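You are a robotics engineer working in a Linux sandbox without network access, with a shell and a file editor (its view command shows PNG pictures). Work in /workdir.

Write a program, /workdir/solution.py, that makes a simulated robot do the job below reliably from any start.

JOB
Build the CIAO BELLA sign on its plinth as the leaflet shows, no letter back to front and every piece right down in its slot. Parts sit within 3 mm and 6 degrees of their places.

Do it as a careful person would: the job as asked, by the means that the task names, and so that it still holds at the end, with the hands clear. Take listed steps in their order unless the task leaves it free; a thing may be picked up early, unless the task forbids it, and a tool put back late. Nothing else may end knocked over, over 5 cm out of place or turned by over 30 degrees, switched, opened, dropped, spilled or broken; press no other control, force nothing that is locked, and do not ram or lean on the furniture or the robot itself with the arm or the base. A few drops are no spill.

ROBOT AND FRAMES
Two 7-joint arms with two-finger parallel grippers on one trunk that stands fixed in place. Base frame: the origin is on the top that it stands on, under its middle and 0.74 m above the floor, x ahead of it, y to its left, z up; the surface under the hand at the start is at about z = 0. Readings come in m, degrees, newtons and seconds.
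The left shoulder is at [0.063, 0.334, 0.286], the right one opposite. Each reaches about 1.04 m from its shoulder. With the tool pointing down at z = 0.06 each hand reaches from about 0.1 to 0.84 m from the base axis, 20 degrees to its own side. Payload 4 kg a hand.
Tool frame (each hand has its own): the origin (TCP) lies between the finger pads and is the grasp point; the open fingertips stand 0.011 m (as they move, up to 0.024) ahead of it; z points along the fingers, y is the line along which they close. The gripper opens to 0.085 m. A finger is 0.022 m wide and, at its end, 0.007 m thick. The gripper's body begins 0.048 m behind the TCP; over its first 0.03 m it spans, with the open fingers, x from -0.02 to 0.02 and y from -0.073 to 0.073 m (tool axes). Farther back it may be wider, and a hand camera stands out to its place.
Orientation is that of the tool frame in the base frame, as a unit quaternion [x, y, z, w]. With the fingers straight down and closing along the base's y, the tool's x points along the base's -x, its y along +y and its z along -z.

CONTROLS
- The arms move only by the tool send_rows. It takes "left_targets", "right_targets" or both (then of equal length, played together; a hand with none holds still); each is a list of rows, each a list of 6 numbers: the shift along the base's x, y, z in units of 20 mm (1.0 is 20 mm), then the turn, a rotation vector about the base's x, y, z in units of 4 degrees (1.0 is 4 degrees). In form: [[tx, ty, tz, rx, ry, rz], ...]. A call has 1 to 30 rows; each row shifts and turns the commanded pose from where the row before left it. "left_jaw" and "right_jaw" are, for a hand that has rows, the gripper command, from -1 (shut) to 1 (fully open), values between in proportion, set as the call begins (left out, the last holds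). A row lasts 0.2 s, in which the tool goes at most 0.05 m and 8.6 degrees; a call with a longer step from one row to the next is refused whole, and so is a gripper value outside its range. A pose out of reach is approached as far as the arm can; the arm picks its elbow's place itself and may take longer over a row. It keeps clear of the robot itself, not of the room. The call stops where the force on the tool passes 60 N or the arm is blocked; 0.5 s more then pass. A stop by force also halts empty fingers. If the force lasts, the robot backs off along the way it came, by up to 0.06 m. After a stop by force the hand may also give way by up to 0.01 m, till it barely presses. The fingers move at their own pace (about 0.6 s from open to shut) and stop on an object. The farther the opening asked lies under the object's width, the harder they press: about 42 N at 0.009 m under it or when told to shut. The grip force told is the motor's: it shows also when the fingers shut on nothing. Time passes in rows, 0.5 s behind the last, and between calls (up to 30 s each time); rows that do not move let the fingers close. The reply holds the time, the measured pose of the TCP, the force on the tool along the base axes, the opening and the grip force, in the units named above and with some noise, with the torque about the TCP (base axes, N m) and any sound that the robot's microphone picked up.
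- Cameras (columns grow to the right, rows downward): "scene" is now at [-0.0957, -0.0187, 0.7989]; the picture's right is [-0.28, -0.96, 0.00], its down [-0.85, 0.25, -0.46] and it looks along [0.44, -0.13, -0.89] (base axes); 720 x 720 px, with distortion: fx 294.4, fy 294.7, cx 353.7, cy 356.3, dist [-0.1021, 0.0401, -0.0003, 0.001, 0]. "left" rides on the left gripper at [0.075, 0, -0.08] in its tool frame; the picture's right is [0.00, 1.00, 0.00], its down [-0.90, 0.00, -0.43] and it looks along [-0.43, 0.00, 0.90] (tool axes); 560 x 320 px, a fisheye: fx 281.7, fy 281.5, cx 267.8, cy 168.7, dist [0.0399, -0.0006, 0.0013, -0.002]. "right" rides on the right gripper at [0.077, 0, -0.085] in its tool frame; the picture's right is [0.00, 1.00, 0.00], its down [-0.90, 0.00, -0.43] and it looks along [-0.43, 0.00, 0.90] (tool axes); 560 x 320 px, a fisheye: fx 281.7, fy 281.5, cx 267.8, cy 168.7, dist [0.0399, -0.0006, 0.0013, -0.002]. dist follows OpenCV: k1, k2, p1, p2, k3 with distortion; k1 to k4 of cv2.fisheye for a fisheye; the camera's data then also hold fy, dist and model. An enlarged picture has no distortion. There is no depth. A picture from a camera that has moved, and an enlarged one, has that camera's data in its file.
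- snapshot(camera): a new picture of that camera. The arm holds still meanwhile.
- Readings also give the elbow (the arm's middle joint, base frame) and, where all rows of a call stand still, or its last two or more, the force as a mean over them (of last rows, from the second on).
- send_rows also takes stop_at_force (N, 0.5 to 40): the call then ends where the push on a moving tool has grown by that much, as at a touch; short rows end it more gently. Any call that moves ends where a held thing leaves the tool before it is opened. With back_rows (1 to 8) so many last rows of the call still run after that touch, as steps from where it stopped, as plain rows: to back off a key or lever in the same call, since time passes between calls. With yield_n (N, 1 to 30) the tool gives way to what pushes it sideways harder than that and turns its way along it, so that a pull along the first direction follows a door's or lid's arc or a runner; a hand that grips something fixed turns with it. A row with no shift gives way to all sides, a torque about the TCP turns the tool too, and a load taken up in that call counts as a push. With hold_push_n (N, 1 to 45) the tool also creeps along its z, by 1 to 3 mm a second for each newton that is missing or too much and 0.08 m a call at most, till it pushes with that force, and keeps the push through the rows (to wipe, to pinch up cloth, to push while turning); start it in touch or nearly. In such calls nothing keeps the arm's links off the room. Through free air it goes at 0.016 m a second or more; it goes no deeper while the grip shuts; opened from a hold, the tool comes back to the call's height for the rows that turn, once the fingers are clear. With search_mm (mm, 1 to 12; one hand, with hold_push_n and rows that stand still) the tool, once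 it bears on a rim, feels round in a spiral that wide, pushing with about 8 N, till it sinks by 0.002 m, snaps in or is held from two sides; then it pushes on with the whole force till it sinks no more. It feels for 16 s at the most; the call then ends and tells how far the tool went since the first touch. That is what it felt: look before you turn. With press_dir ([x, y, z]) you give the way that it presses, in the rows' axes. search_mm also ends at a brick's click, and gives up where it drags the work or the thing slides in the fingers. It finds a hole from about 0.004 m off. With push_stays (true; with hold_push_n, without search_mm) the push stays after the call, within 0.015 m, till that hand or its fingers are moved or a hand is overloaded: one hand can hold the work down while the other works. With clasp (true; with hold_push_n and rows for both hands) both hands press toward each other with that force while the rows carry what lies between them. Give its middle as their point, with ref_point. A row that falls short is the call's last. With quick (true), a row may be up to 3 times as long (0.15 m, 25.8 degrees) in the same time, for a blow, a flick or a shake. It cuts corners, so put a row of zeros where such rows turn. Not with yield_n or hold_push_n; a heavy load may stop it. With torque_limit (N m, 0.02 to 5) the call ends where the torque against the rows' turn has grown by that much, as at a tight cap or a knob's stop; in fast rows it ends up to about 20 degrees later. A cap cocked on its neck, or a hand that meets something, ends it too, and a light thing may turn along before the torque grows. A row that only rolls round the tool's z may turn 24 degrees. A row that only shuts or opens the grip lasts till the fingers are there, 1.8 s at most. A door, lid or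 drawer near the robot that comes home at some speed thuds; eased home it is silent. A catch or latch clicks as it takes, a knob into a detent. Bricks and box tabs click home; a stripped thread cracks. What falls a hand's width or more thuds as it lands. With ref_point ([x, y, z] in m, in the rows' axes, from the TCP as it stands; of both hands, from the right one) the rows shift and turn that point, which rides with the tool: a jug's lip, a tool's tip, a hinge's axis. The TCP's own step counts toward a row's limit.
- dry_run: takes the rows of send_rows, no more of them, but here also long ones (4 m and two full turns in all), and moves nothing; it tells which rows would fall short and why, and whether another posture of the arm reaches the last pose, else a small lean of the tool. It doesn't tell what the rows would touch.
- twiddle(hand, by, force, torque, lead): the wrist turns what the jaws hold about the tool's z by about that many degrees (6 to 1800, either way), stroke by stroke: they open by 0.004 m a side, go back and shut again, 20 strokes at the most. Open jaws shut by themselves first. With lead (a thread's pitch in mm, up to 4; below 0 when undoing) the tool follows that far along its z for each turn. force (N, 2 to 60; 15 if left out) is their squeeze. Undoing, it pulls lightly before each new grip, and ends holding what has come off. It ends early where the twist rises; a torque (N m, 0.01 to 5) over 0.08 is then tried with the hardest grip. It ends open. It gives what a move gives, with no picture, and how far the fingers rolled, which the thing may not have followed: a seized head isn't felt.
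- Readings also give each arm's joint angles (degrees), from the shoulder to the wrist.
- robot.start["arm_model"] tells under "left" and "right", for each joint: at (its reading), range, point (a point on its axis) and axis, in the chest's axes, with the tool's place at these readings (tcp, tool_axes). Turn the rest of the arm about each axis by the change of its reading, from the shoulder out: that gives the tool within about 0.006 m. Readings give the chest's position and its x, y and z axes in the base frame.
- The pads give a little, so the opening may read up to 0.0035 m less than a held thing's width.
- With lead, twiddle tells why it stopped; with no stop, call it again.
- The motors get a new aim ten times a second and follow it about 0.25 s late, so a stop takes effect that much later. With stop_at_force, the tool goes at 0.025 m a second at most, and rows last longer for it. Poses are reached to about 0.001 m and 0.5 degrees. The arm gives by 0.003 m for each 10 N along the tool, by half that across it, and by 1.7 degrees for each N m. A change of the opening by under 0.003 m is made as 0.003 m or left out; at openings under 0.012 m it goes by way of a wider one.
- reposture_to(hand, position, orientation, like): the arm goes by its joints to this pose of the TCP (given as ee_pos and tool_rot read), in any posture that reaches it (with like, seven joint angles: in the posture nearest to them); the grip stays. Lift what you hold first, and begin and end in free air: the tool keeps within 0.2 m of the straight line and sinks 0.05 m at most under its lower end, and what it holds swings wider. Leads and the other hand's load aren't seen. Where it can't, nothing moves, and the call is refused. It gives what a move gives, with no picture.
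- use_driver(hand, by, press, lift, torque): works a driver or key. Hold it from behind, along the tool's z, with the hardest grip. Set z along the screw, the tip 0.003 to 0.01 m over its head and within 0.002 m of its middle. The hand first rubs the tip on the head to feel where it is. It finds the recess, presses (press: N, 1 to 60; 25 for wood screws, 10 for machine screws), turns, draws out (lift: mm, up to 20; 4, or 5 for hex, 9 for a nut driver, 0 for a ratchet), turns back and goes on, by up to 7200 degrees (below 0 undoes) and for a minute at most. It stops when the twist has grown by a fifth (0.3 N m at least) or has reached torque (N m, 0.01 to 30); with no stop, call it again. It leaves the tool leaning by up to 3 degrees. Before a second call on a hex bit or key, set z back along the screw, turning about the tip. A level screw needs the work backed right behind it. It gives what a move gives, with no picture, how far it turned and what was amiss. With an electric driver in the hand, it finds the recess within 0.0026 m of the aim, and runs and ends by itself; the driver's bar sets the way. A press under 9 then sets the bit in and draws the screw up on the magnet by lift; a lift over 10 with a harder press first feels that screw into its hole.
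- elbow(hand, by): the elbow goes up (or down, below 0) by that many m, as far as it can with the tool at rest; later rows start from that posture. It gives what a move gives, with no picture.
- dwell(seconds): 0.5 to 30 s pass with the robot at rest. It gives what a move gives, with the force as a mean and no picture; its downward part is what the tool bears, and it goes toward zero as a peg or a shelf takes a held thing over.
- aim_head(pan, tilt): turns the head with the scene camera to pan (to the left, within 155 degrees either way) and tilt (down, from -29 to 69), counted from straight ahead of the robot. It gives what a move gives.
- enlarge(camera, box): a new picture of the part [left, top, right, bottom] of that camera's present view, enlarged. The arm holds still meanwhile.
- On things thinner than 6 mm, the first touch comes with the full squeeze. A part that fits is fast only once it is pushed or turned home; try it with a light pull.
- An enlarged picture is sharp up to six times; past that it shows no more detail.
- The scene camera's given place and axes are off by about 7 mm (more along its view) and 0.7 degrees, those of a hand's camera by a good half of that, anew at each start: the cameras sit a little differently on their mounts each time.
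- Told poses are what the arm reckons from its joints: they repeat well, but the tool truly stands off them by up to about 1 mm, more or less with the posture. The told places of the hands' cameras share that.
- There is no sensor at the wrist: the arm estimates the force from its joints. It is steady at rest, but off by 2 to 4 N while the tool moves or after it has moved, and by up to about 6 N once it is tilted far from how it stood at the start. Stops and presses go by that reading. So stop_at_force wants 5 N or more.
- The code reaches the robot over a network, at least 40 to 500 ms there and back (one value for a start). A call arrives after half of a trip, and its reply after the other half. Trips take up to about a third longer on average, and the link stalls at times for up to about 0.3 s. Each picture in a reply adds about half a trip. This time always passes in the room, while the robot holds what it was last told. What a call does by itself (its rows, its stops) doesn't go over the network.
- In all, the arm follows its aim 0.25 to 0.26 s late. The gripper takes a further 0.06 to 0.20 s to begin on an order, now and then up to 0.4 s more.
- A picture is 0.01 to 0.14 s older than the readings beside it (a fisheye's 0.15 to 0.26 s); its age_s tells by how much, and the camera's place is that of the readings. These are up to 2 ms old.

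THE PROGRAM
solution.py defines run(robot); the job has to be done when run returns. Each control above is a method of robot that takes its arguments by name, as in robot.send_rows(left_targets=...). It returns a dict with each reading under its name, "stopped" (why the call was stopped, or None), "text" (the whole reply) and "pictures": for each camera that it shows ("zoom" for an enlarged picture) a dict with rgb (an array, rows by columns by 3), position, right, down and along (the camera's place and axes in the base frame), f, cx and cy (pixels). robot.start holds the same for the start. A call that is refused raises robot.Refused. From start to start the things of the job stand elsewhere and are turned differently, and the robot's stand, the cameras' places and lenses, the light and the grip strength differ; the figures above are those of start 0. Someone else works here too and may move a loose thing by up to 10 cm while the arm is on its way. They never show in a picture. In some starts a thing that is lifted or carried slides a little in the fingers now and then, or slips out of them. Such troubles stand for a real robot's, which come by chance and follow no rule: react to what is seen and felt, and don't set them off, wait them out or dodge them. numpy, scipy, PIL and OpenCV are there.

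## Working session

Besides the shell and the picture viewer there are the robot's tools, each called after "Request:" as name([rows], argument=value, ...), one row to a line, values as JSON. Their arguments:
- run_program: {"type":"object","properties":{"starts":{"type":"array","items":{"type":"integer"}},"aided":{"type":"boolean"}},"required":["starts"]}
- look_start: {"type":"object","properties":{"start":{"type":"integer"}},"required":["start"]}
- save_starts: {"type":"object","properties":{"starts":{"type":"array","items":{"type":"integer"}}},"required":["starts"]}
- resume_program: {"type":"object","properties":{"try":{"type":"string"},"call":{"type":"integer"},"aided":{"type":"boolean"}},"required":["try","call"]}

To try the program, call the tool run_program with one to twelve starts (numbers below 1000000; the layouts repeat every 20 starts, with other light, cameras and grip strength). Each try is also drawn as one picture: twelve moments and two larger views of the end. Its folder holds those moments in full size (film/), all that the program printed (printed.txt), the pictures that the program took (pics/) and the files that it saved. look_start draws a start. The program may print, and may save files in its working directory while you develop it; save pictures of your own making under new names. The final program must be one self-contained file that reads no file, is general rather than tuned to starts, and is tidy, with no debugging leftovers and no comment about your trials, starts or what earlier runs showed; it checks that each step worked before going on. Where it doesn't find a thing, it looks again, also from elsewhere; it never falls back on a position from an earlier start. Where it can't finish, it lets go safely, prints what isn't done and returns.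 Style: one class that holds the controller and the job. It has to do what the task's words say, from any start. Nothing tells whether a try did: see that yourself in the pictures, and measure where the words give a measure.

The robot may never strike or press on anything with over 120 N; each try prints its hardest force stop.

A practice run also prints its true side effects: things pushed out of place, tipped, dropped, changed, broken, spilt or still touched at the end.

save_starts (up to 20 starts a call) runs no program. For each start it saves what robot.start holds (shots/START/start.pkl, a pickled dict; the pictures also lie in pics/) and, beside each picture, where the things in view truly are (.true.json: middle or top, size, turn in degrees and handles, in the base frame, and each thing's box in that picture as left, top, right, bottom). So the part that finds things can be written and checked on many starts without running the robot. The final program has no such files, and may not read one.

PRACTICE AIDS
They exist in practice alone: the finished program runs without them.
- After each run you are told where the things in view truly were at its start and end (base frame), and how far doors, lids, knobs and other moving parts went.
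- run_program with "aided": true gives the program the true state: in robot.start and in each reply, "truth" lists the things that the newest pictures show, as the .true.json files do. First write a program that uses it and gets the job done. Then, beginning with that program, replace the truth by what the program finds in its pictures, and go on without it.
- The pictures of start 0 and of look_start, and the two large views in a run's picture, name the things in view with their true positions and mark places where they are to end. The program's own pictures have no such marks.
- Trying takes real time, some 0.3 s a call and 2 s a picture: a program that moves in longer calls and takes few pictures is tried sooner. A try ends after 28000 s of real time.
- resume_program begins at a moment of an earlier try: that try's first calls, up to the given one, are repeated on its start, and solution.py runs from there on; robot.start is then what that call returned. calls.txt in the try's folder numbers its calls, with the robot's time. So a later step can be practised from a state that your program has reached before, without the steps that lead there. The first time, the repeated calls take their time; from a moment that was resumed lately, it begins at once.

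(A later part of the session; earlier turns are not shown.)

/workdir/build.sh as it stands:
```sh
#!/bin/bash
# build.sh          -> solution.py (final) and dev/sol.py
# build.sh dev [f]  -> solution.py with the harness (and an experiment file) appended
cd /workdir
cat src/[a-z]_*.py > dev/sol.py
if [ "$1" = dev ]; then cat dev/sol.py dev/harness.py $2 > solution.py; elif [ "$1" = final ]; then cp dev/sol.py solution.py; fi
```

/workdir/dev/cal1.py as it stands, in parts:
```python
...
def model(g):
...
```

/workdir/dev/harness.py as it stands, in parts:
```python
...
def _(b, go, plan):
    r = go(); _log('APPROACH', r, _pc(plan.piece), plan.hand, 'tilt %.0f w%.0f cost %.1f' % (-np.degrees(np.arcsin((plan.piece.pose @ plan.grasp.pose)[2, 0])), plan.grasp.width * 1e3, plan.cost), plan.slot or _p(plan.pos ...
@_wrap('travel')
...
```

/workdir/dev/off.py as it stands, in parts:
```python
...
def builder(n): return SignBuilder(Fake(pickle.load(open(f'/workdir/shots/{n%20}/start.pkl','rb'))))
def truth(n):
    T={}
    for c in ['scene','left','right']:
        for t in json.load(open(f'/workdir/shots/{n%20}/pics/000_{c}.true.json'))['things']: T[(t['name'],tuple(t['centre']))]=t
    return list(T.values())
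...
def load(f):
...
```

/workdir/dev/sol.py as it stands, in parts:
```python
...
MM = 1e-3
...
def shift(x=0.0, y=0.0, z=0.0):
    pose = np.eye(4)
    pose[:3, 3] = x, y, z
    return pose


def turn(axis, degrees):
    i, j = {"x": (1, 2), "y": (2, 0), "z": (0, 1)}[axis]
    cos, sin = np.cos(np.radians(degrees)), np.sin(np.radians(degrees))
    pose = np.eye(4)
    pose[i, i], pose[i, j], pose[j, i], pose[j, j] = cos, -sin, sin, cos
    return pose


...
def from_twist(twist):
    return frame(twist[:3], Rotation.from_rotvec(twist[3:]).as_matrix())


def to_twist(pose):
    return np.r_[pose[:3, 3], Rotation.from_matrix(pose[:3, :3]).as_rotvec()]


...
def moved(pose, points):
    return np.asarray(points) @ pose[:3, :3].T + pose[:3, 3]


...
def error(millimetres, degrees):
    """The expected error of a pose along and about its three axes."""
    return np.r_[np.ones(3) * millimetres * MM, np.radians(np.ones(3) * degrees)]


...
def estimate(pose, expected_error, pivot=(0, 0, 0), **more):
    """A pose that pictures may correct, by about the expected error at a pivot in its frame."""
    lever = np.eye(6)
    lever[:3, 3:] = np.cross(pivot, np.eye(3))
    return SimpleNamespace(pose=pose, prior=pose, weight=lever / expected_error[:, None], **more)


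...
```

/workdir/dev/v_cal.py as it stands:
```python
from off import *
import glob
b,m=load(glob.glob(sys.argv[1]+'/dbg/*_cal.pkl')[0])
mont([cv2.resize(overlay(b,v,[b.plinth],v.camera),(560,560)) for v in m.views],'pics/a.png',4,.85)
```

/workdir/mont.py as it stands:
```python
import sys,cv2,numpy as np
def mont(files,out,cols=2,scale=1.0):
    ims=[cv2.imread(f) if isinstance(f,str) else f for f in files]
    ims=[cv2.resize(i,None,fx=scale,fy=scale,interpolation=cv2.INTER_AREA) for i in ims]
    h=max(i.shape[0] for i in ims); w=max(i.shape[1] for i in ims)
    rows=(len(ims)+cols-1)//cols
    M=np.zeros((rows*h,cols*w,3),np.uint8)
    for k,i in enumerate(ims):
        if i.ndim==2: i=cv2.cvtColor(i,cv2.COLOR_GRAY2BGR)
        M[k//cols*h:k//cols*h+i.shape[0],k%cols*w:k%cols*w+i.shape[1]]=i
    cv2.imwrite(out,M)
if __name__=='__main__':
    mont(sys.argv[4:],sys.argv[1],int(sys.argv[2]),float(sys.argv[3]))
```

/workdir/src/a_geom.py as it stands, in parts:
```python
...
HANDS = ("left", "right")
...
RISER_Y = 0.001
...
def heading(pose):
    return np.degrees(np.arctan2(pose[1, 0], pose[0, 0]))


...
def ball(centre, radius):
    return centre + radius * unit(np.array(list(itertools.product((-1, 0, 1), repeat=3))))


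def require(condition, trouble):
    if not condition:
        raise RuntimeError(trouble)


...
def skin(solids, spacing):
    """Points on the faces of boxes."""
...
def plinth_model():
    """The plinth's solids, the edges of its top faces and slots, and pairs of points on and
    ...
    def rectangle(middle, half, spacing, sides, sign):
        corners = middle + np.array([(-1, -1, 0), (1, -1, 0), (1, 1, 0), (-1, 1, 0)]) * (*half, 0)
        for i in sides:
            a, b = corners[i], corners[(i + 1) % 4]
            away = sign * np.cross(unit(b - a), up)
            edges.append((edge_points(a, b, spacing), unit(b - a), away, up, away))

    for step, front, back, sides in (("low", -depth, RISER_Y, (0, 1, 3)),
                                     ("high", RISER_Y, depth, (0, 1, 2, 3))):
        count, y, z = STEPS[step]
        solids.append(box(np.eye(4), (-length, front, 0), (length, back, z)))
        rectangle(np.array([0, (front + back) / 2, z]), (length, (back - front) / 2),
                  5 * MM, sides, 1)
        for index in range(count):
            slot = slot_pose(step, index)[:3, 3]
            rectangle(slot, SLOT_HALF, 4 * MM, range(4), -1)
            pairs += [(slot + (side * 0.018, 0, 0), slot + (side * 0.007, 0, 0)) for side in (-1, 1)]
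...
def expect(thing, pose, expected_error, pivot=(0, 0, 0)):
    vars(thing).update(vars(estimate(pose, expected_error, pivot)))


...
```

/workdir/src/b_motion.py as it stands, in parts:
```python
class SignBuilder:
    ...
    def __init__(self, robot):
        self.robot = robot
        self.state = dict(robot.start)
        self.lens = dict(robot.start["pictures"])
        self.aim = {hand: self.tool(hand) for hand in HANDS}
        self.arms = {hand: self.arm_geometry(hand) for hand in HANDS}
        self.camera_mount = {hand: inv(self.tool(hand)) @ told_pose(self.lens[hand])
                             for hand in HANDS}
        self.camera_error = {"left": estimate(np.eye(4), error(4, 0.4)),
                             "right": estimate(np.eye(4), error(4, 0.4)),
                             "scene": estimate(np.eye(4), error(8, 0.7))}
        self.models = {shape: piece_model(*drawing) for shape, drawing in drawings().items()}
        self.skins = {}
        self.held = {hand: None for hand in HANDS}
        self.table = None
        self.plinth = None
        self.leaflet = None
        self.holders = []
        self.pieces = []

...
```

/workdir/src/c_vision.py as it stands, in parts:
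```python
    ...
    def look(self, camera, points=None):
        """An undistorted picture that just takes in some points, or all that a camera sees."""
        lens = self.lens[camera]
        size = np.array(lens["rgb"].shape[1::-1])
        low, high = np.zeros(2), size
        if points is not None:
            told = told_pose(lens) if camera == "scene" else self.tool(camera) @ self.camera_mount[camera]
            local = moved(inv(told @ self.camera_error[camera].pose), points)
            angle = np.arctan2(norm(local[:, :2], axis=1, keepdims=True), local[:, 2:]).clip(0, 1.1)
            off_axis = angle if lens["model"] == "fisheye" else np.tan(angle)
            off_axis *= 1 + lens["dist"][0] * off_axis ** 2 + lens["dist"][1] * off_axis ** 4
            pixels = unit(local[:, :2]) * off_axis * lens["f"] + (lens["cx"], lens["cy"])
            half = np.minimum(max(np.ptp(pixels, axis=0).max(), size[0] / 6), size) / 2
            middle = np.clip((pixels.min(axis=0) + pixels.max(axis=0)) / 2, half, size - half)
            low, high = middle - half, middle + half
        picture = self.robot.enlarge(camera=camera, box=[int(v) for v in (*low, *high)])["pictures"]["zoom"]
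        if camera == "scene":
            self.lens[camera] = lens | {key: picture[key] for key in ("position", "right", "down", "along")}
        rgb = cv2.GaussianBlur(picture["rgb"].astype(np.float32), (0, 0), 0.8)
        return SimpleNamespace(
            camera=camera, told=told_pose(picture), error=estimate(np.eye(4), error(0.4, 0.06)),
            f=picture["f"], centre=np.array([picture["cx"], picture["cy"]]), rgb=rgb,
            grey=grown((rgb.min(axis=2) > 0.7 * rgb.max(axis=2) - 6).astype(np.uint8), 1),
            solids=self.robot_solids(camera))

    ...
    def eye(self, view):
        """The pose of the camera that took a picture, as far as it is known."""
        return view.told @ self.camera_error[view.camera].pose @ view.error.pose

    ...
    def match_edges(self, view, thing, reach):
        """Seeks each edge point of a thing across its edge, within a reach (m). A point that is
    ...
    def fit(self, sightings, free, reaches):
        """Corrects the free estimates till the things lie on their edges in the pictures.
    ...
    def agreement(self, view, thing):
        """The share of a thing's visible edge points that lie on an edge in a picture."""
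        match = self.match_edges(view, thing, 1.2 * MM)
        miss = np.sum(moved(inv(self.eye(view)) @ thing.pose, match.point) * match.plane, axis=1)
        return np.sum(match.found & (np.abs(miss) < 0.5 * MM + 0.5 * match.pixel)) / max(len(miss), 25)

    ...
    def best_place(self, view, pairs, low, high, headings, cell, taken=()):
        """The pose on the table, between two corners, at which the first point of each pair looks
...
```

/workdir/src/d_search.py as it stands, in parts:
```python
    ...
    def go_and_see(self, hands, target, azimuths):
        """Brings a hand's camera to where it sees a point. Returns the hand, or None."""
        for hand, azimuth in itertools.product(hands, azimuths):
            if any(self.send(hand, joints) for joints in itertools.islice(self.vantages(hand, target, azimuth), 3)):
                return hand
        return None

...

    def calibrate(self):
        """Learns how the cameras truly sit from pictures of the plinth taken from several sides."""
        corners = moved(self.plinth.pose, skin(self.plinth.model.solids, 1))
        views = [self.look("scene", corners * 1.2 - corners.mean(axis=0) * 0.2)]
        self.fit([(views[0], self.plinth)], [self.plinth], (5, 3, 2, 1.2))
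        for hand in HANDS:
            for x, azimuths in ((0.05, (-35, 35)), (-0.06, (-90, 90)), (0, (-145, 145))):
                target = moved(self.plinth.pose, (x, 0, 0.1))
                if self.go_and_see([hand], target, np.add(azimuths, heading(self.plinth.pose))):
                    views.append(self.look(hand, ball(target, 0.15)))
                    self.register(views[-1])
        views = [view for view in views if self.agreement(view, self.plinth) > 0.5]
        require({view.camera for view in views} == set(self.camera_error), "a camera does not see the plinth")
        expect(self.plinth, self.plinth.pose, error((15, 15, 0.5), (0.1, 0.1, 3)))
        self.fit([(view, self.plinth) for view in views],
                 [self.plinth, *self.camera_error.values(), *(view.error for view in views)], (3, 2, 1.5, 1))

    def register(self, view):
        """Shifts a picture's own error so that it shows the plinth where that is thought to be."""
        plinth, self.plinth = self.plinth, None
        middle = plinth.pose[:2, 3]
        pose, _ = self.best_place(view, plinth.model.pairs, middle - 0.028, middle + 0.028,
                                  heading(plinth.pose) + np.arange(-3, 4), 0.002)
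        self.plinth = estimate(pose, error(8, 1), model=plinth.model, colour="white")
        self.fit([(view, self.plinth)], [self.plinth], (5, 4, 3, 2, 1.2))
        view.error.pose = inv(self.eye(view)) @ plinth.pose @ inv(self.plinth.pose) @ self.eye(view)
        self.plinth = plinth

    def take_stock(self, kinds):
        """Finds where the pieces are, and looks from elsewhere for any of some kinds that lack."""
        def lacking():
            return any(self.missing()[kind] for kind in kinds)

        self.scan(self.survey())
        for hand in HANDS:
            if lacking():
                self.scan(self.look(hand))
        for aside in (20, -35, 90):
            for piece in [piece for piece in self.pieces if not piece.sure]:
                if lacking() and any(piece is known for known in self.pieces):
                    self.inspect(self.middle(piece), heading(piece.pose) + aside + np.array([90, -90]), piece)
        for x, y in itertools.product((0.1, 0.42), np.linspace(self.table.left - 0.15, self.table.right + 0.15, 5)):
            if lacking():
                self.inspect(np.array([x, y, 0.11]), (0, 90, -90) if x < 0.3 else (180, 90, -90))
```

```bash
cd /workdir && cat runs/009_start0/printed.txt | cut -c1-260; ls runs/009_start0/dbg | head -80; cd dev && python v_cal.py ../runs/009_start0 2>&1 | tail -3; cd ..; python dev/v_cal.py runs/009_start0
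```

```text
[6 13s] reposture left True [-9. -2. 55. 99.  2. 82. 99.] -> [-65.   0.   0.  98.   0.  82. 100.]
[9 20s] reposture right True [ -15.   -2.   49.   99.    1.   82. -101.] -> [ -65.    0.    0.   98.    0.   82. -100.]
[11 20s] survey (317.0 -149.0 0.0 h-90.0 l0.0) 0.97 (522.0 -204.0 0.0 h-100.0 l0.0) 0.65 (386.0 212.0 0.0 h-112.0 l0.0) 0.54 (230.0 -500.0 0.0 h-64.0 l0.0) 0.50
[11 20s] table namespace(far=np.float64(0.7899999999999996), left=np.float64(0.5800000000000016), right=np.float64(-0.7899999999999996)) plinth (315.2 -149.2 4.5 h-89.5 l0.3)
[15 36s] reposture left True [ 60.  57. -45.  38.  43. 102.  39.] -> [72. 51.  0. 40.  8. 95. 52.]
[25 56s] reposture left True [  4.  -4.  66. 100.   4.  82.  96.] -> [-65.   0.   0.  98.   0.  82. 100.]
[35 76s] calibrated (309.0 -159.5 10.8 h-89.9 l0.1) left [-10.458   6.136 -12.141  -4.11    8.979   2.324] right [ -1.994   7.832 -14.513  -5.406  -3.31    3.925] scene [ 5.015 -2.033  2.846 -3.588  7.459  6.386]
[35 76s]     s 0.84 [ 0.  -0.   0.  -0.   0.1  0. ] l 0.45 [ 0.2 -0.1 -0.7  0.2  0.8  0.3] l 0.35 [-0.4  0.1  0.3 -0.3 -0.7 -0.9] l 0.44 [0.1 0.1 0.3 0.  0.  0.7] r 0.70 [-0.1  0.5  0.2 -0.6  0.1 -0.2] r 0.83 [ 0.2  0.   0.  -0.1  0.1  0.1] r 0.68 [-0.1 -0.4 -
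[38 86s] reposture right True [-16.  -1.  49.  99.   1.  82.  62.] -> [-65.   0.   0.  98.   0.  82.  63.]
[39 86s] survey (518.0 -216.0 0.0 h-102.0 l0.0) 0.71 (382.0 196.0 0.0 h-116.0 l0.0) 0.60 (226.0 -512.0 0.0 h-64.0 l0.0) 0.49
[40 86s]   rec scene 40 [0.413 0.176 0.05 ] pink L h65 d0.12 | pink E h65 d0.47 | pink B h64 d0.49
[40 86s]   + pink L (419.4 179.4 22.7 h65.1 l0.1) d0.12 s1.00
[40 86s]   rec scene 40 [0.322 0.149 0.05 ] pink E h66 d0.09 | pink B h66 d0.22 | pink B h-115 d0.22
[40 86s]   + pink E (323.0 149.2 21.4 h65.8 l0.4) d0.09 s1.00
[41 86s]   rec scene 41 [ 0.305 -0.578  0.05 ] pink A h116 d0.12 | pink B h-62 d0.20 | pink B h117 d0.31
[41 86s]   + pink A (288.8 -555.8 21.9 h115.7 l0.1) d0.12 s1.00
[42 86s]   rec scene 42 [ 0.227 -0.431  0.05 ] pink L h-59 d0.26 | pink A h123 d0.48 | pink B h-58 d0.50
[42 86s]   + pink L (229.5 -431.1 20.9 h-59.2 l0.1) d0.26 s1.00
[43 86s]   rec scene 43 [ 0.207 -0.558  0.05 ] pink A h123 d0.17 | pink B h123 d0.21 | pink E h123 d0.22
[43 86s]   + pink A? (190.6 -529.3 22.1 h122.8 l0.1) d0.17 s0.17
[44 86s]   rec scene 44 [0.394 0.112 0.05 ] blue C h65 d0.12 | blue O h64 d0.32 | blue I h65 d0.44
[44 86s]   + blue C (391.2 117.1 21.8 h65.0 l0.3) d0.12 s1.00
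[44 86s]   rec scene 44 [0.354 0.214 0.05 ] blue O h65 d0.11 | blue C h-115 d0.33 | blue C h65 d0.34
[44 86s]   + blue O (350.1 211.2 24.0 h65.3 l0.1) d0.11 s1.00
[45 86s]   rec scene 45 [0.382 0.278 0.05 ] blue A h66 d0.10 | blue O h64 d0.40 | blue C h-115 d0.41
[45 86s]   + blue A (380.8 274.4 21.5 h65.6 l0.3) d0.10 s1.00
[46 86s]   rec scene 46 [ 0.399 -0.445  0.03 ] yellow lemon h66 d0.13 | yellow lemon h23 d0.66 | yellow lemon h104 d0.70
[46 86s]   + yellow lemon (394.9 -436.6 17.9 h66.0 l0.1) d0.13 s1.00
[47 86s]   rec scene 47 [0.211 0.21  0.03 ] yellow lemon h130 d0.09
[47 86s]   + yellow lemon (204.2 209.6 19.5 h130.4 l0.0) d0.09 s1.00
[48 86s]   forget pink E (323.0 149.2 21.4 h65.8 l0.4) d0.09 s1.00
[48 86s]   forget blue O (350.1 211.2 24.0 h65.3 l0.1) d0.11 s1.00
[48 86s]   forget blue A (380.8 274.4 21.5 h65.6 l0.3) d0.10 s1.00
[48 86s]   forget yellow lemon (204.2 209.6 19.5 h130.4 l0.0) d0.09 s1.00
[49 86s]   rec left 49 [0.318 0.081 0.03 ] 
[49 86s]   rec left 49 [0.318 0.081 0.03 ] 
[49 86s]   + yellow lemon (394.9 -436.6 17.9 h66.0 l0.1) d0.13 s1.00
[50 86s]   rec left 50 [0.342 0.186 0.05 ] 
[50 86s]   rec left 50 [0.342 0.186 0.05 ] 
[50 86s]   + yellow lemon (394.9 -436.6 17.9 h66.0 l0.1) d0.13 s1.00
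[51 86s]   rec left 51 [0.364 0.277 0.05 ] 
[51 86s]   rec left 51 [0.364 0.277 0.05 ] 
[51 86s]   + yellow lemon (394.9 -436.6 17.9 h66.0 l0.1) d0.13 s1.00
[52 86s]   rec left 52 [0.194 0.186 0.03 ] yellow lemon h131 d0.38 | yellow lemon h62 d0.63 | yellow lemon h160 d0.79
[52 86s]   rec left 52 [0.194 0.186 0.03 ] yellow lemon h-28 d0.56 | yellow lemon h165 d0.64 | yellow lemon h59 d0.66
[52 86s]   + yellow lemon? (191.6 203.6 15.4 h130.9 l0.1) d0.38 s0.57
[53 86s]   forget pink L (229.5 -431.1 20.9 h-59.2 l0.1) d0.26 s1.00
[53 86s]   forget yellow lemon (394.9 -436.6 17.9 h66.0 l0.1) d0.13 s1.00
[54 86s]   rec right 54 [ 0.228 -0.443  0.05 ] pink L h-63 d0.08 | pink B h-65 d0.30 | pink E h114 d0.35
[54 86s]   + pink L (218.2 -421.1 22.4 h-63.1 l0.1) d0.08 s1.00
[54 86s]   rec right 54 [ 0.17  -0.497  0.05 ] pink B h-63 d0.18 | pink E h117 d0.22 | pink E h-62 d0.31
[54 86s]   + pink B? (179.5 -518.0 21.9 h-63.4 l0.1) d0.18 s0.52
[55 86s]   rec right 55 [ 0.143 -0.445  0.05 ] blue I h116 d0.32 | blue C h-62 d0.40 | blue C h117 d0.43
[55 86s]   + blue I (150.0 -456.8 23.7 h116.3 l0.2) d0.32 s0.98
[56 86s]   rec right 56 [ 0.396 -0.419  0.03 ] yellow lemon h60 d0.39 | yellow lemon h156 d0.43 | yellow lemon h7 d0.53
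[56 86s]   rec right 56 [ 0.396 -0.419  0.03 ] yellow lemon h154 d0.41 | yellow lemon h-68 d0.78 | yellow lemon h-152 d0.82
[56 86s]   + yellow lemon? (389.8 -429.3 16.0 h59.6 l0.0) d0.39 s0.27
[59 131s] reposture right True [-42.   8.  38. 127. -15.  54. -37.] -> [-76.   8.   0. 126.  -9.  53. -45.]
[59 131s]   forget pink A? (190.6 -529.3 22.1 h122.8 l0.1) d0.17 s0.17
[60 131s]   forget pink L (218.2 -421.1 22.4 h-63.1 l0.1) d0.08 s1.00
[61 131s]   rec right 61 [ 0.339 -0.506  0.03 ] pink A h117 d0.05 | pink A h131 d0.36 | pink B h117 d0.48
[61 131s]   + pink A? (288.2 -543.2 23.8 h116.6 l0.1) d0.05 s0.29
[62 131s]   rec right 62 [ 0.213 -0.428  0.05 ] pink L h-63 d0.07 | pink L h60 d0.49 | pink E h-63 d0.51
[62 131s]   + pink L (221.9 -424.7 30.4 h-63.1 l0.2) d0.07 s1.00
[67 146s] reposture left True [ 28.   3. -42. 134.  13.  50.  40.] -> [ 69.   2.   0. 134.   9.  50.  43.]
[67 146s]   forget yellow lemon? (191.6 203.6 15.4 h130.9 l0.1) d0.38 s0.57
[69 146s]   rec left 69 [0.328 0.155 0.05 ] pink E h66 d0.13 | pink B h65 d0.28 | pink B h-115 d0.31
[69 146s]   + pink E (324.1 156.2 19.9 h65.9 l0.4) d0.13 s1.00
[69 146s]   rec left 69 [0.33  0.203 0.05 ] blue O h66 d0.19 | blue O h92 d0.45 | blue C h85 d0.46
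[69 146s]   + blue O? (350.6 217.5 21.7 h65.6 l0.0) d0.19 s0.56
[70 146s]   rec left 70 [0.206 0.219 0.03 ] yellow lemon h130 d0.12 | yellow lemon h-5 d0.66
[70 146s]   + yellow lemon (206.4 216.0 18.3 h130.2 l0.4) d0.12 s1.00
[73 160s] reposture left True [-11.  -2.  53.  99.   1.  82.  42.] -> [-65.   0.   0.  98.   0.  82.  43.]
[75 166s]   forget pink B? (179.5 -518.0 21.9 h-63.4 l0.1) d0.18 s0.52
[77 166s]   rec right 77 [ 0.179 -0.527  0.05 ] pink B h-64 d0.09 | pink E h-64 d0.29 | pink E h117 d0.32
[77 166s]   + pink B (184.4 -521.9 30.7 h-63.6 l0.1) d0.09 s1.00
[79 177s]   forget yellow lemon? (389.8 -429.3 16.0 h59.6 l0.0) d0.39 s0.27
[81 177s]   rec right 81 [ 0.387 -0.444  0.03 ] yellow lemon h66 d0.17
[81 177s]   + yellow lemon (389.6 -431.2 24.0 h66.3 l0.1) d0.17 s1.00
[83 181s]   forget pink A? (288.2 -543.2 23.8 h116.6 l0.1) d0.05 s0.29
[88 189s]   forget blue O? (350.6 217.5 21.7 h65.6 l0.0) d0.19 s0.56
[89 189s]   forget pink L (419.4 179.4 22.7 h65.1 l0.1) d0.12 s1.00
[89 189s]   forget yellow lemon (206.4 216.0 18.3 h130.2 l0.4) d0.12 s1.00
[90 189s]   rec left 90 [0.411 0.187 0.05 ] pink L h65 d0.11 | pink L h20 d0.60
[90 189s]   + pink L (419.0 169.6 24.1 h64.8 l0.8) d0.11 s1.00
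[91 189s]   rec left 91 [0.327 0.064 0.03 ] pink B h65 d0.08 | pink E h65 d0.08 | pink L h65 d0.32
[91 189s]   + pink B? (323.0 138.4 20.1 h65.5 l0.3) d0.08 s0.25
[92 189s]   rec left 92 [0.376 0.264 0.05 ] blue A h65 d0.27 | blue I h65 d0.46 | blue C h65 d0.52
[92 189s]   + blue A (380.5 262.5 22.4 h64.9 l0.6) d0.27 s1.00
[92 189s]   rec left 92 [0.348 0.213 0.05 ] blue O h65 d0.17 | blue C h65 d0.35 | blue C h-115 d0.36
[92 189s]   + blue O (351.4 199.3 21.4 h64.8 l0.4) d0.17 s0.98
[93 189s]   rec left 93 [0.208 0.202 0.03 ] yellow lemon h130 d0.36
[93 189s]   rec left 93 [0.208 0.202 0.03 ] yellow lemon h155 d0.63 | yellow lemon h-29 d0.71 | yellow lemon h42 d0.78
[93 189s]   + yellow lemon? (207.0 201.8 18.8 h130.5 l0.0) d0.36 s1.00
[97 212s] reposture left True [  5.  34. -70. 112.  42.  70.  21.] -> [ 52.  16.   0. 114.  10.  55.  56.]
[97 212s]   forget pink B? (323.0 138.4 20.1 h65.5 l0.3) d0.08 s0.25
[98 212s]   forget pink L (419.0 169.6 24.1 h64.8 l0.8) d0.11 s1.00
[98 212s]   forget blue A (380.5 262.5 22.4 h64.9 l0.6) d0.27 s1.00
[98 212s]   forget blue O (351.4 199.3 21.4 h64.8 l0.4) d0.17 s0.98
[99 212s]   rec left 99 [0.413 0.179 0.05 ] pink L h66 d0.18 | pink L h-112 d0.41 | pink L h-94 d0.48
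[99 212s]   + pink L (418.0 186.7 21.8 h65.9 l0.4) d0.18 s0.92
[100 212s]   rec left 100 [0.356 0.237 0.05 ] blue C h-119 d0.52 | blue A h57 d0.53 | blue O h61 d0.54
[100 212s]   rec left 100 [0.356 0.237 0.05 ] blue I h-31 d0.84 | blue I h165 d0.87
[100 212s]   + blue C? (378.4 287.2 23.5 h-119.2 l0.0) d0.52 s1.00
[101 212s]   rec left 101 [0.17  0.281 0.03 ] yellow lemon h130 d0.18
[101 212s]   + yellow lemon? (204.2 217.2 19.7 h130.0 l0.1) d0.18 s0.26
[103 222s]   forget yellow lemon? (207.0 201.8 18.8 h130.5 l0.0) d0.36 s1.00
[104 222s]   forget pink E (324.1 156.2 19.9 h65.9 l0.4) d0.13 s1.00
[104 222s]   forget yellow lemon? (204.2 217.2 19.7 h130.0 l0.1) d0.18 s0.26
[105 222s]   rec left 105 [0.309 0.152 0.05 ] pink E h65 d0.20 | pink E h-115 d0.24 | pink B h-115 d0.24
[105 222s]   + pink E? (311.8 155.3 21.6 h64.8 l0.3) d0.20 s1.00
[105 222s]   rec left 105 [0.341 0.223 0.05 ] blue O h67 d0.28 | blue C h66 d0.29 | blue A h71 d0.33
[105 222s]   + blue O? (340.4 218.7 21.9 h67.3 l0.5) d0.28 s0.96
[105 222s]   rec left 105 [0.202 0.209 0.03 ] yellow lemon h130 d0.26
[105 222s]   + yellow lemon (195.6 215.3 17.7 h130.3 l0.4) d0.26 s1.00
[108 232s] reposture left True [ 23. -23.  40. 134.  17.  74.   7.] -> [-35. -14.   0. 132.   6.  70.  33.]
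[112 240s] reposture left True [-14. -11. -53. 126. -16.  69. -31.] -> [ 50.  -7.   0. 127.  -8.  66. -46.]
[113 240s]   forget yellow lemon (195.6 215.3 17.7 h130.3 l0.4) d0.26 s1.00
[114 240s]   rec left 114 [0.193 0.205 0.03 ] yellow lemon h131 d0.30
[114 240s]   + yellow lemon (192.8 206.7 17.3 h130.7 l0.5) d0.30 s1.00
[117 252s] reposture left True [ -8.  -2.  56.  99.   2.  82. -47.] -> [-65.   0.   0.  98.   0.  82. -46.]
[120 262s] reposture right True [ 13.   1. -45. 121.  -8.  64. -54.] -> [ 58.  -0.   0. 122.  -9.  64. -54.]
[133 289s]   forget pink L (418.0 186.7 21.8 h65.9 l0.4) d0.18 s0.92
[133 289s]   forget blue C? (378.4 287.2 23.5 h-119.2 l0.0) d0.52 s1.00
[133 289s]   forget pink E? (311.8 155.3 21.6 h64.8 l0.3) d0.20 s1.00
[133 289s]   forget blue O? (340.4 218.7 21.9 h67.3 l0.5) d0.28 s0.96
[134 289s]   rec left 134 [0.325 0.143 0.05 ] pink E h65 d0.12 | pink E h-114 d0.17 | pink B h64 d0.18
[134 289s]   + pink E? (327.0 148.3 19.5 h64.9 l0.2) d0.12 s1.00
[134 289s]   rec left 134 [0.415 0.173 0.05 ] pink L h65 d0.20 | pink A h61 d0.65
[134 289s]   + pink L (423.6 178.9 22.7 h65.3 l0.8) d0.20 s1.00
[134 289s]   rec left 134 [0.359 0.212 0.05 ] blue O h65 d0.41 | blue C h65 d0.43 | blue C h-115 d0.48
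[134 289s]   rec left 134 [0.359 0.212 0.05 ] blue I h-17 d0.77 | blue I h163 d0.83
[134 289s]   + blue O? (356.0 211.1 22.1 h65.1 l0.1) d0.41 s1.00
[135 289s]   rec left 135 [0.385 0.275 0.05 ] blue A h66 d0.16 | blue O h62 d0.33 | blue C h-118 d0.35
[135 289s]   + blue A (384.5 274.2 22.0 h65.6 l0.3) d0.16 s1.00
[140 311s] reposture right True [  1.  16. -49. 109.  23.  56. 120.] -> [ 41.  10.   0. 110.   8.  53. 135.]
[149 328s]   rec right 149 [ 0.273 -0.53   0.05 ] pink A h117 d0.05 | pink B h116 d0.39 | pink L h107 d0.60
[149 328s]   + pink A? (282.0 -546.1 24.6 h116.8 l0.2) d0.05 s0.34
[150 328s] missing Counter({'pink E': 1, 'blue O': 1})
[150 328s] real 385 s, cpu 70 s
001_look010.pkl
002_look011.pkl
003_look012.pkl
004_look016.pkl
005_look019.pkl
006_look022.pkl
007_look028.pkl
008_look032.pkl
009_look035.pkl
010_cal.pkl
011_look039.pkl
012_look040.pkl
013_look041.pkl
014_look042.pkl
015_look043.pkl
016_look044.pkl
017_look045.pkl
018_look046.pkl
019_look047.pkl
020_look048.pkl
021_look049.pkl
022_look050.pkl
023_look051.pkl
024_look052.pkl
025_look053.pkl
026_look054.pkl
027_look055.pkl
028_look056.pkl
029_look060.pkl
030_look061.pkl
031_look062.pkl
032_look068.pkl
033_look069.pkl
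034_look070.pkl
035_look076.pkl
036_look077.pkl
037_look080.pkl
038_look081.pkl
039_look084.pkl
040_look089.pkl
041_look090.pkl
042_look091.pkl
043_look092.pkl
044_look093.pkl
045_look098.pkl
046_look099.pkl
047_look100.pkl
048_look101.pkl
049_look104.pkl
050_look105.pkl
051_look109.pkl
052_look113.pkl
053_look114.pkl
054_look121.pkl
055_look124.pkl
056_look129.pkl
057_look133.pkl
058_look134.pkl
059_look135.pkl
060_look141.pkl
061_look145.pkl
062_look148.pkl
063_look149.pkl
064_look150.pkl
065_end.pkl
v010.png
v011.png
v012.png
v016.png
v019.png
v022.png
v028.png
v032.png
v035.png
v039.png
v040.png
v041.png
v042.png
v043.png
v044.png
```

View /workdir/pics/a.png

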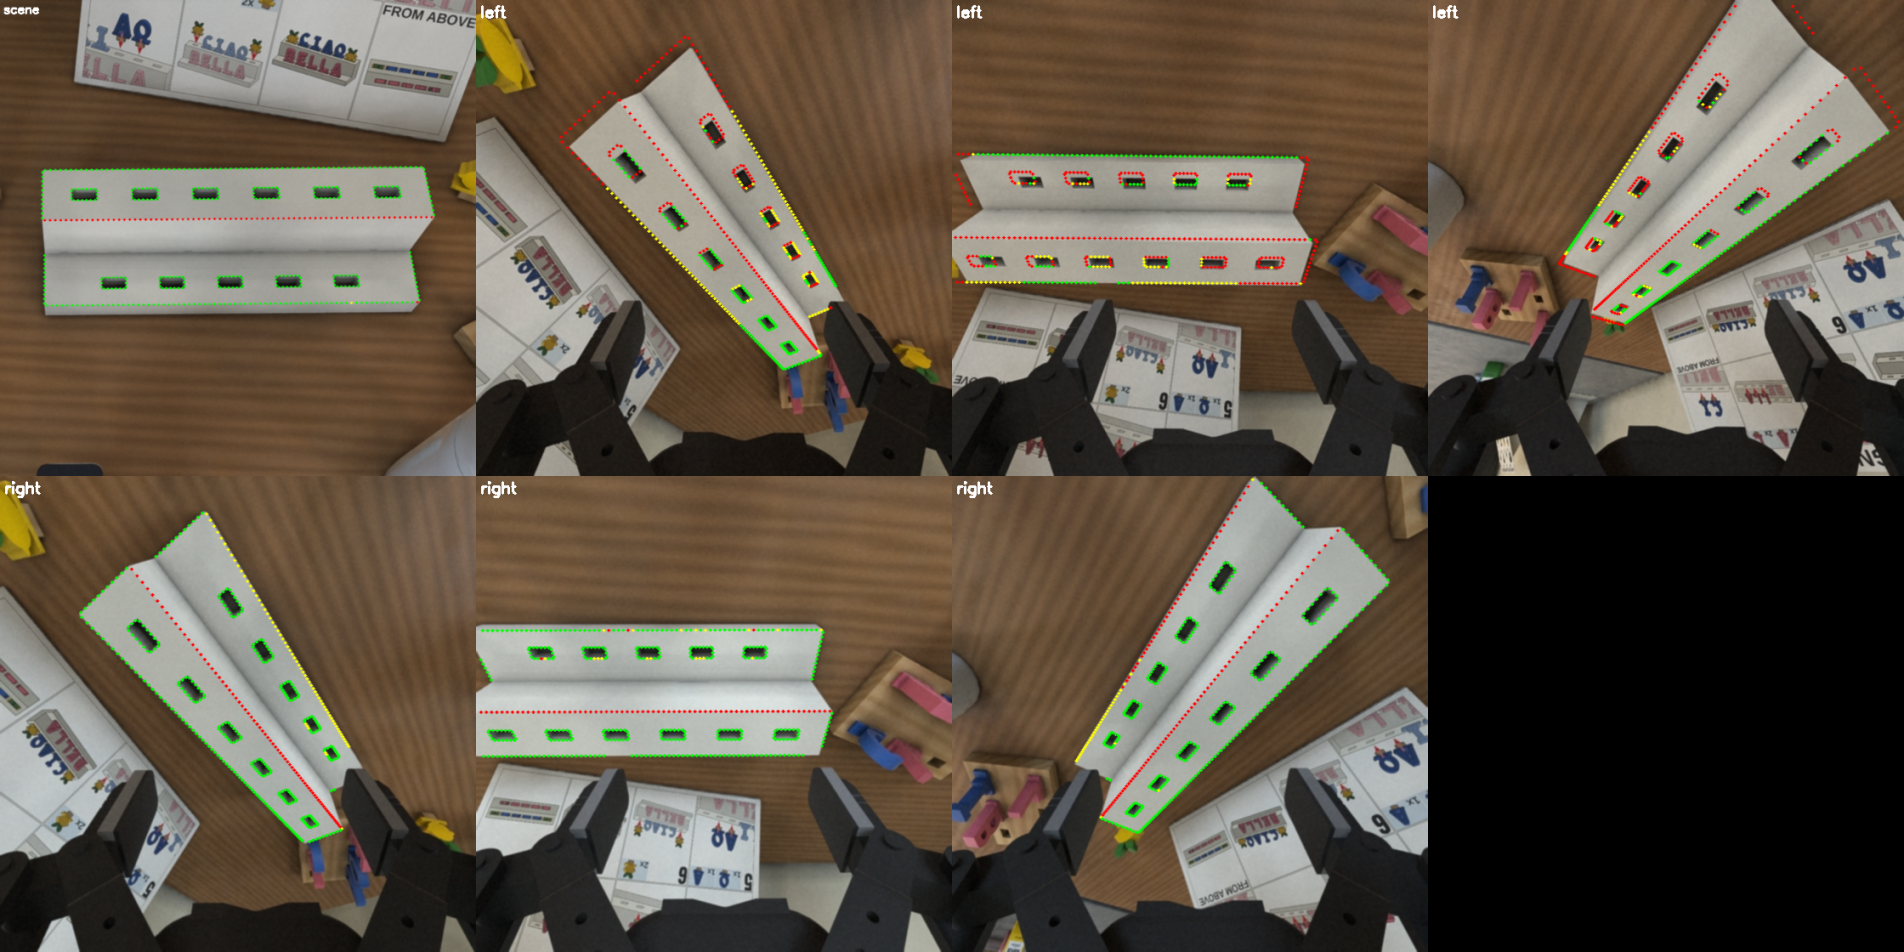

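```bash
cd /workdir && cat > dev/t5.py <<'E'
from off import *
import glob
d=sys.argv[1]; n=int(d.split('start')[1])
b,m=load(glob.glob(d+'/dbg/*_cal.pkl')[0])
b0,_=load(sorted(glob.glob(d+'/dbg/*_look*.pkl'))[2])
pl=[t for t in truth(n) if 'plinth' in t['name']][0]; print('truth',pl['centre'],pl['yaw'])
b.camera_error=b0.camera_error; b.plinth=b0.plinth
true=shift(*pl['centre'][:2])@turn('z',pl['yaw'])
for v in m.views:
    v.error=estimate(np.eye(4),error(.4,.06))
    p=estimate(true,error(30,3),model=b.plinth.model,colour='white'); b.plinth=p
    b.fit([(v,p)],[p],(12,10,8,6,5,4,3,2,1.2,1.2))
    e=to_twist(inv(true)@p.pose)
    print(v.camera,v.f,'%.2f'%b.agreement(v,p),(e[:3]*1e3).round(1),np.degrees(e[3:]).round(2))
E
python dev/t5.py runs/009_start0; python dev/t5.py runs/009_start6
```

```text
truth [0.308, -0.16, 0.046] -90.0
scene 1281.9 0.29 [-42.  -36.  114.3] [22.51  5.79  2.92]
left 325.0 0.77 [-13.   -2.2 -10.5] [-0.64  0.14  0.19]
left 319.3 0.80 [ -9.4  10.1 -11.9] [0.13 0.54 0.18]
left 314.5 0.41 [-1.4 15.1  8.6] [16.46  0.44  0.37]
right 325.2 0.81 [-1.4 -2.3 -6.2] [-0.36 -0.5   0.34]
right 318.0 0.83 [-3.1  1.5 -6.3] [-0.37 -0.02  0.49]
right 321.5 0.68 [-1.5  3.9 -6.5] [-0.3   0.17  0.47]
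truth [0.258, -0.21, 0.046] -90.0
scene 1240.0 0.83 [ 1.  -5.3  9.3] [-0.07  0.3  -0.18]
left 321.2 0.83 [ 5.6 -0.2  8.9] [-0.04  0.01  0.33]
left 318.0 0.84 [ 5.4 -7.1  8.5] [ 0.08 -0.38  0.33]
left 553.6 0.77 [-4.  -5.5  7.6] [-0.03  0.02  0.53]
right 325.0 0.69 [-3.5  0.3  7.3] [0.19 0.26 0.24]
right 316.9 0.81 [-1.7  2.   6.4] [ 0.17 -0.01  0.17]
right 323.8 0.69 [0.6 2.2 6.2] [-0.01 -0.2  -0.15]
```

```bash
cd /workdir && cat > dev/t5.py <<'E'
from off import *
import glob
from scipy.optimize import least_squares
d=sys.argv[1]; n=int(d.split('start')[1])
b,m=load(glob.glob(d+'/dbg/*_cal.pkl')[0])
b0,_=load(sorted(glob.glob(d+'/dbg/*_look*.pkl'))[2])
pl=[t for t in truth(n) if 'plinth' in t['name']][0]; print('truth',pl['centre'],pl['yaw'])
b.camera_error=b0.camera_error; b.plinth=b0.plinth; model=b.plinth.model
true=shift(*pl['centre'][:2])@turn('z',pl['yaw'])
M=[]
for v in m.views:
    v.error=estimate(np.eye(4),error(.4,.06)); best=None
    for z in (-.012,-.006,0,.006,.012):
        b.plinth=None
        pose,sc=b.best_place(v,model.pairs+(0,0,z),true[:2,3]-.03,true[:2,3]+.03,-90+np.arange(-2,3),.002)
        p=estimate(shift(z=z)@pose,error(10,1),model=model,colour='white'); b.plinth=p
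        b.fit([(v,p)],[p],(4,3,2,1.2,1.2)); a=b.agreement(v,p)
        if best is None or a>best[0]: best=(a,p)
        print('%.2f/%.2f'%(sc,a),end=' ')
    p=b.plinth=best[1]
    e=to_twist(inv(true)@p.pose)
    print(v.camera,v.f,'%.2f'%b.agreement(v,p),(e[:3]*1e3).round(1),np.degrees(e[3:]).round(2))
    mt=b.match_edges(v,p,1.2*MM); miss=np.sum(moved(inv(b.eye(v))@p.pose,mt.point)*mt.plane,axis=1)
    k=mt.found&(abs(miss)<.5*MM); print('    rms',np.std(miss[k])*1e3, 'pixel',mt.pixel*1e3); M.append((v,mt.point[k],mt.plane[k],mt.pixel))
cams=['scene','left','right']
for ff in (1e-6,.02):
  for pz in (.0005,.02):
    def res(x,show=False):
        P=true@from_twist(x[:6]); r=[x[:6]/np.r_[.02,.02,pz,.002,.002,.05],x[6:24]/np.tile(error(8,.7),3),x[24:27]/ff,x[27:]/np.tile(error(.4,.06),len(M))]
        for i,(v,pt,plane,px) in enumerate(M):
            c=cams.index(v.camera); s=moved(inv(v.told@from_twist(x[6+6*c:12+6*c])@from_twist(x[27+6*i:33+6*i]))@P,pt)*(1+x[24+c],1+x[24+c],1)
            r.append(np.sum(s*plane,axis=1)/np.hypot(.7*px,.4*MM))
        return np.concatenate(r)
    s=least_squares(res,np.zeros(27+6*len(M)),x_scale='jac'); x=s.x
    print('ff',ff,'pz',pz,'cost %.1f'%s.cost,'plinth',(x[:6]*1e3).round(1),'f',(x[24:27]*100).round(2))
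    for c in range(3): print('   ',cams[c],(x[6+6*c:12+6*c]*1e3).round(1))
    print('    view errs',np.abs(x[27:].reshape(-1,6)*1e3).max(axis=0).round(2))
E
python dev/t5.py runs/009_start0; python dev/t5.py runs/009_start6
```

```text
truth [0.308, -0.16, 0.046] -90.0
0.96/0.84 0.98/0.84 0.99/0.84 1.00/0.84 1.00/0.84 scene 1281.9 0.84 [-12.3   2.2  13.3] [0.2  0.12 0.65]
    rms 0.10461339578419783 pixel 0.6407920926324625
0.97/0.69 0.92/0.75 0.67/0.79 0.47/0.83 0.32/0.76 left 325.0 0.83 [-12.7  -2.7  -9.9] [-0.8   0.01  0.12]
    rms 0.22566676166909344 pixel 0.9426374131681173
0.93/0.80 0.84/0.80 0.65/0.51 0.49/0.52 0.37/0.52 left 319.3 0.80 [ -9.5  10.2 -12.1] [0.05 0.64 0.25]
    rms 0.13647478030897003 pixel 0.9104675783222712
0.95/0.80 0.92/0.52 0.70/0.54 0.47/0.54 0.29/0.53 left 314.5 0.80 [ 3.8 15.2 -8.1] [0.52 0.41 0.42]
    rms 0.1376822547131104 pixel 0.9357615969362933
0.96/0.80 0.94/0.80 0.80/0.81 0.60/0.82 0.43/0.76 right 325.2 0.82 [-1.4 -2.4 -6.2] [-0.38 -0.51  0.33]
    rms 0.25478012254821825 pixel 0.9200303750602236
0.90/0.83 0.90/0.83 0.80/0.83 0.62/0.52 0.48/0.53 right 318.0 0.83 [-3.1  1.5 -6.3] [-0.35 -0.02  0.49]
    rms 0.16575483764457774 pixel 0.8798315973008509
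0.98/0.68 0.95/0.68 0.86/0.70 0.63/0.70 0.42/0.69 right 321.5 0.70 [-3.   2.5 -4.4] [-0.62  0.58  0.71]
    rms 0.18352154501243545 pixel 0.8862260905586479
ff 1e-06 pz 0.0005 cost 98.7 plinth [-0.3  0.6  0.  -0.2 -0.6 -2.4] f [ 0.  0. -0.]
    scene [ 4.3  2.1 12.5 -3.6  8.2 11.3]
    left [ -4.7  -2.3 -14.4  -3.5 -13.1  -1.7]
    right [ -1.5   0.2  -5.  -10.1  -5.9   9.1]
    view errs [0.21 0.45 1.06 0.78 1.18 2.34]
ff 1e-06 pz 0.02 cost 98.7 plinth [-0.3  0.6  0.  -0.2 -0.6 -2.4] f [ 0.  0. -0.]
    scene [ 4.3  2.1 12.5 -3.6  8.2 11.3]
    left [ -4.7  -2.3 -14.4  -3.5 -13.1  -1.7]
    right [ -1.5   0.2  -5.1 -10.1  -5.9   9.1]
    view errs [0.21 0.46 1.06 0.78 1.18 2.34]
ff 0.02 pz 0.0005 cost 97.6 plinth [-0.4  0.6 -0.  -0.1 -0.6 -2.5] f [ 0.85  0.23 -0.11]
    scene [ 3.6  2.   5.8 -3.7  9.  11.4]
    left [ -4.7  -2.5 -15.   -3.9 -13.2  -1.6]
    right [-1.4  0.2 -4.7 -9.9 -6.   9.1]
    view errs [0.22 0.46 1.06 0.82 1.11 2.31]
ff 0.02 pz 0.02 cost 97.6 plinth [-0.3  0.6 -0.9 -0.2 -0.6 -2.1] f [ 0.9   0.24 -0.1 ]
    scene [ 3.8  2.4  6.1 -3.7  8.8 11. ]
    left [ -4.8  -3.  -14.4  -3.9 -13.   -1.9]
    right [-1.5 -0.3 -4.  -9.9 -5.8  8.8]
    view errs [0.21 0.43 1.08 0.84 1.13 2.32]
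truth [0.258, -0.21, 0.046] -90.0
0.92/0.83 0.94/0.83 0.95/0.83 0.95/0.83 0.95/0.83 scene 1240.0 0.83 [ 1.  -5.3  9.2] [-0.08  0.28 -0.19]
    rms 0.11362788525902316 pixel 0.6463121798833728
0.66/0.43 0.78/0.83 0.88/0.83 0.89/0.83 0.87/0.83 left 321.2 0.83 [ 5.6 -0.2  8.9] [-0.04  0.01  0.33]
    rms 0.1292131316132421 pixel 0.8767936368938888
0.53/0.35 0.71/0.84 0.87/0.84 0.90/0.84 0.84/0.84 left 318.0 0.84 [ 5.4 -7.1  8.5] [ 0.08 -0.38  0.33]
    rms 0.1265751129406356 pixel 0.8335271108929472
0.67/0.78 0.81/0.78 0.86/0.78 0.86/0.78 0.84/0.77 left 553.6 0.78 [-4.  -5.5  7.6] [-0.03  0.02  0.53]
    rms 0.10457096687574667 pixel 0.651813154542474
0.59/0.39 0.77/0.69 0.90/0.69 0.93/0.69 0.90/0.64 right 325.0 0.69 [-3.5  0.3  7.3] [0.18 0.26 0.23]
    rms 0.15631858774929325 pixel 0.8990014267092333
0.56/0.33 0.78/0.81 0.91/0.81 0.93/0.81 0.83/0.81 right 316.9 0.81 [-1.7  2.   6.4] [ 0.17 -0.01  0.17]
    rms 0.15120369751027116 pixel 0.8577522397580357
0.62/0.37 0.83/0.69 0.94/0.69 0.92/0.69 0.85/0.63 right 323.8 0.69 [0.6 2.2 6.2] [-0.01 -0.2  -0.15]
    rms 0.14044723253267558 pixel 0.8365907927765568
ff 1e-06 pz 0.0005 cost 75.9 plinth [ 0.   0.   0.1 -0.1  0.1  2.1] f [0. 0. 0.]
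    scene [-3.   1.8 11.   1.4  2.2 -6.9]
    left [ 3.6  1.  10.2 -0.3 -0.5  5.5]
    right [-1.9 -4.5  4.3  3.1  0.9 -0.2]
    view errs [0.76 0.57 0.58 1.33 2.61 2.14]
ff 1e-06 pz 0.02 cost 75.8 plinth [-0.1  0.   1.5 -0.1  0.1  2.6] f [0. 0. 0.]
    scene [-3.   1.3  9.7  1.5  2.1 -7.3]
    left [ 3.5  1.7  8.9 -0.3 -0.2  5.1]
    right [-1.9 -3.7  3.1  3.2  1.1 -0.6]
    view errs [0.78 0.52 0.62 1.27 2.65 2.15]
ff 0.02 pz 0.0005 cost 71.9 plinth [-0.   0.1  0.   0.6  0.1  1.4] f [1.05 0.11 0.69]
    scene [-4.   1.4  3.   1.   3.5 -6.3]
    left [ 3.7  0.9  9.9 -0.7 -0.9  6.1]
    right [-1.7 -4.9  2.6  1.7  0.3  0.3]
    view errs [0.74 0.57 0.61 1.28 2.6  1.94]
ff 0.02 pz 0.02 cost 71.8 plinth [-0.   0.1  0.7  0.6  0.   1.6] f [1.   0.12 0.69]
    scene [-4.   1.2  2.8  1.1  3.3 -6.5]
    left [ 3.7  1.2  9.3 -0.8 -0.8  5.9]
    right [-1.7 -4.5  2.   1.7  0.4  0.1]
    view errs [0.76 0.55 0.62 1.25 2.62 1.94]
```

```bash
cd /workdir && python - <<'E'
import re
def sub(f,a,b):
    s=open(f).read(); assert s.count(a)==1,(f,a,s.count(a)); open(f,'w').write(s.replace(a,b))
sub('src/a_geom.py','''("high", RISER_Y, depth, (0, 1, 2, 3))):''','''("high", RISER_Y, depth, (1, 2, 3))):''')
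sub('src/b_motion.py','''        self.camera_error = {"left": estimate(np.eye(4), error(4, 0.4)),
                             "right": estimate(np.eye(4), error(4, 0.4)),
                             "scene": estimate(np.eye(4), error(8, 0.7))}
''','''        self.camera_error = {"left": estimate(np.eye(4), error((4, 4, 9), 0.45)),
                             "right": estimate(np.eye(4), error((4, 4, 9), 0.45)),
                             "scene": estimate(np.eye(4), error((7, 7, 14), 0.7))}
''')
sub('src/c_vision.py','error=estimate(np.eye(4), error(0.4, 0.06))','error=estimate(np.eye(4), error(0.5, 0.1))')
s=open('src/d_search.py').read()
i=s.index('    def calibrate(self):'); j=s.index('    def take_stock(')
s=s[:i]+'''    def calibrate(self):
        """Learns how the cameras truly sit from pictures of the plinth taken from several sides."""
        level = shift(*self.plinth.pose[:2, 3]) @ turn("z", heading(self.plinth.pose))
        expect(self.plinth, level, error((15, 15, 0.5), (0.1, 0.1, 3)))
        corners = moved(level, 1.15 * skin(self.plinth.model.solids, 1))
        views = [self.register(self.look("scene", corners))]
        for hand in HANDS:
            for x, azimuths in ((0.05, (-35, 35)), (-0.06, (-90, 90)), (0, (-145, 145))):
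                target = moved(level, (x, 0, 0.1))
                if self.go_and_see([hand], target, np.add(azimuths, heading(level))):
                    views.append(self.register(self.look(hand, ball(target, 0.14))))
        views = [view for view in views if self.agreement(view, self.plinth) > 0.7]
        require({view.camera for view in views} == set(self.camera_error),
                "a camera does not see the plinth")
        self.fit([(view, self.plinth) for view in views],
                 [self.plinth, *self.camera_error.values(), *(view.error for view in views)],
                 (3, 2, 1.5, 1))

    def register(self, view):
        """Shifts a picture's own error so that it shows the plinth where that is thought to be."""
        plinth, self.plinth = self.plinth, None
        middle, fits = plinth.pose[:2, 3], []
        for height in np.linspace(-0.03, 0.03, 9):
            pose, score = self.best_place(
                view, plinth.model.pairs + (0, 0, height), middle - 0.04, middle + 0.04,
                heading(plinth.pose) + np.arange(-2, 3), 0.002)
            fits.append((score, estimate(shift(z=height) @ pose, error(10, 1),
                                         model=plinth.model, colour="white")))
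        seen = self.plinth = max(fits, key=lambda fit: fit[0])[1]
        self.fit([(view, seen)], [seen], (4, 3, 2, 1.2, 1.2))
        view.error.pose = inv(self.eye(view)) @ plinth.pose @ inv(seen.pose) @ self.eye(view)
        self.plinth = plinth
        return view

'''+s[j:]
open('src/d_search.py','w').write(s)
E
./build.sh; cat > dev/t5.py <<'E'
from off import *
import glob
d=sys.argv[1]; n=int(d.split('start')[1])
_,m=load(glob.glob(d+'/dbg/*_cal.pkl')[0])
b,_=load(sorted(glob.glob(d+'/dbg/*_look*.pkl'))[2])
b.camera_error=builder(n).camera_error; b.plinth.model=plinth_model()
V=list(m.views)
for v in V: v.error=estimate(np.eye(4),error(.5,.1))
b.look=lambda *a: V.pop(0); b.go_and_see=lambda *a: True
t=time.time(); b.calibrate(); print(time.time()-t)
pl=[t for t in truth(n) if 'plinth' in t['name']][0]; print('truth',pl['centre'],pl['yaw'],b.plinth.pose[:3,3],heading(b.plinth.pose))
for c,e in b.camera_error.items(): print(c,to_twist(e.pose)*1e3)
for v in m.views: print(v.camera,'%.2f'%b.agreement(v,b.plinth),(to_twist(v.error.pose)*1e3).round(1))
E
python dev/t5.py runs/009_start0; python dev/t5.py runs/009_start6
```

```text
16.90613102912903
truth [0.308, -0.16, 0.046] -90.0 [ 0.309 -0.16  -0.   ] -89.81601981495608
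left [ -5.877  -1.721 -14.597  -1.495  -9.655  -5.28 ]
right [-2.915  1.528 -5.796 -5.549 -1.745  4.392]
scene [ 6.553  2.417 12.428 -3.772  6.299  6.32 ]
scene 1.00 [ 0.   0.   0.  -0.1  0.1  0.1]
left 0.82 [-0.2 -0.2  0.  -0.1 -0.3  0.1]
left 0.94 [ 0.1  0.1 -0.1  0.  -0.2 -0.3]
left 0.30 [  7.2 -11.1 -11.  -23.1 -12.5   4. ]
right 0.82 [-0.   0.1  0.  -0.4  0.4 -0.1]
right 0.98 [ 0.1 -0.  -0.  -0.1 -0.3 -0.1]
right 0.81 [-0.2 -0.1 -0.   0.2 -0.3  0.4]
15.370230197906494
truth [0.258, -0.21, 0.046] -90.0 [ 0.258 -0.21   0.   ] -89.78126603946119
left [ 3.325  1.03  10.188 -0.25   0.27   3.886]
right [-2.154 -4.313  4.309  3.7    1.732 -1.55 ]
scene [-2.253  1.701 10.845  0.963  1.345 -8.354]
scene 0.99 [-0.   0.   0.   0.   0.  -0.2]
left 1.00 [-0.2  0.  -0.2  0.3 -0.7 -1.9]
left 0.99 [ 0.6  0.2  0.5 -0.4  3.4  1.4]
left 0.93 [-0.3 -0.2 -0.3  0.1 -2.7  0.7]
right 0.82 [ 0.1 -0.5  0.   1.6 -0.9  1.6]
right 0.96 [ 0.1  0.1 -0.1 -0.5 -0.5  0.8]
right 0.82 [-0.1  0.3  0.  -1.   1.5 -2.5]
```

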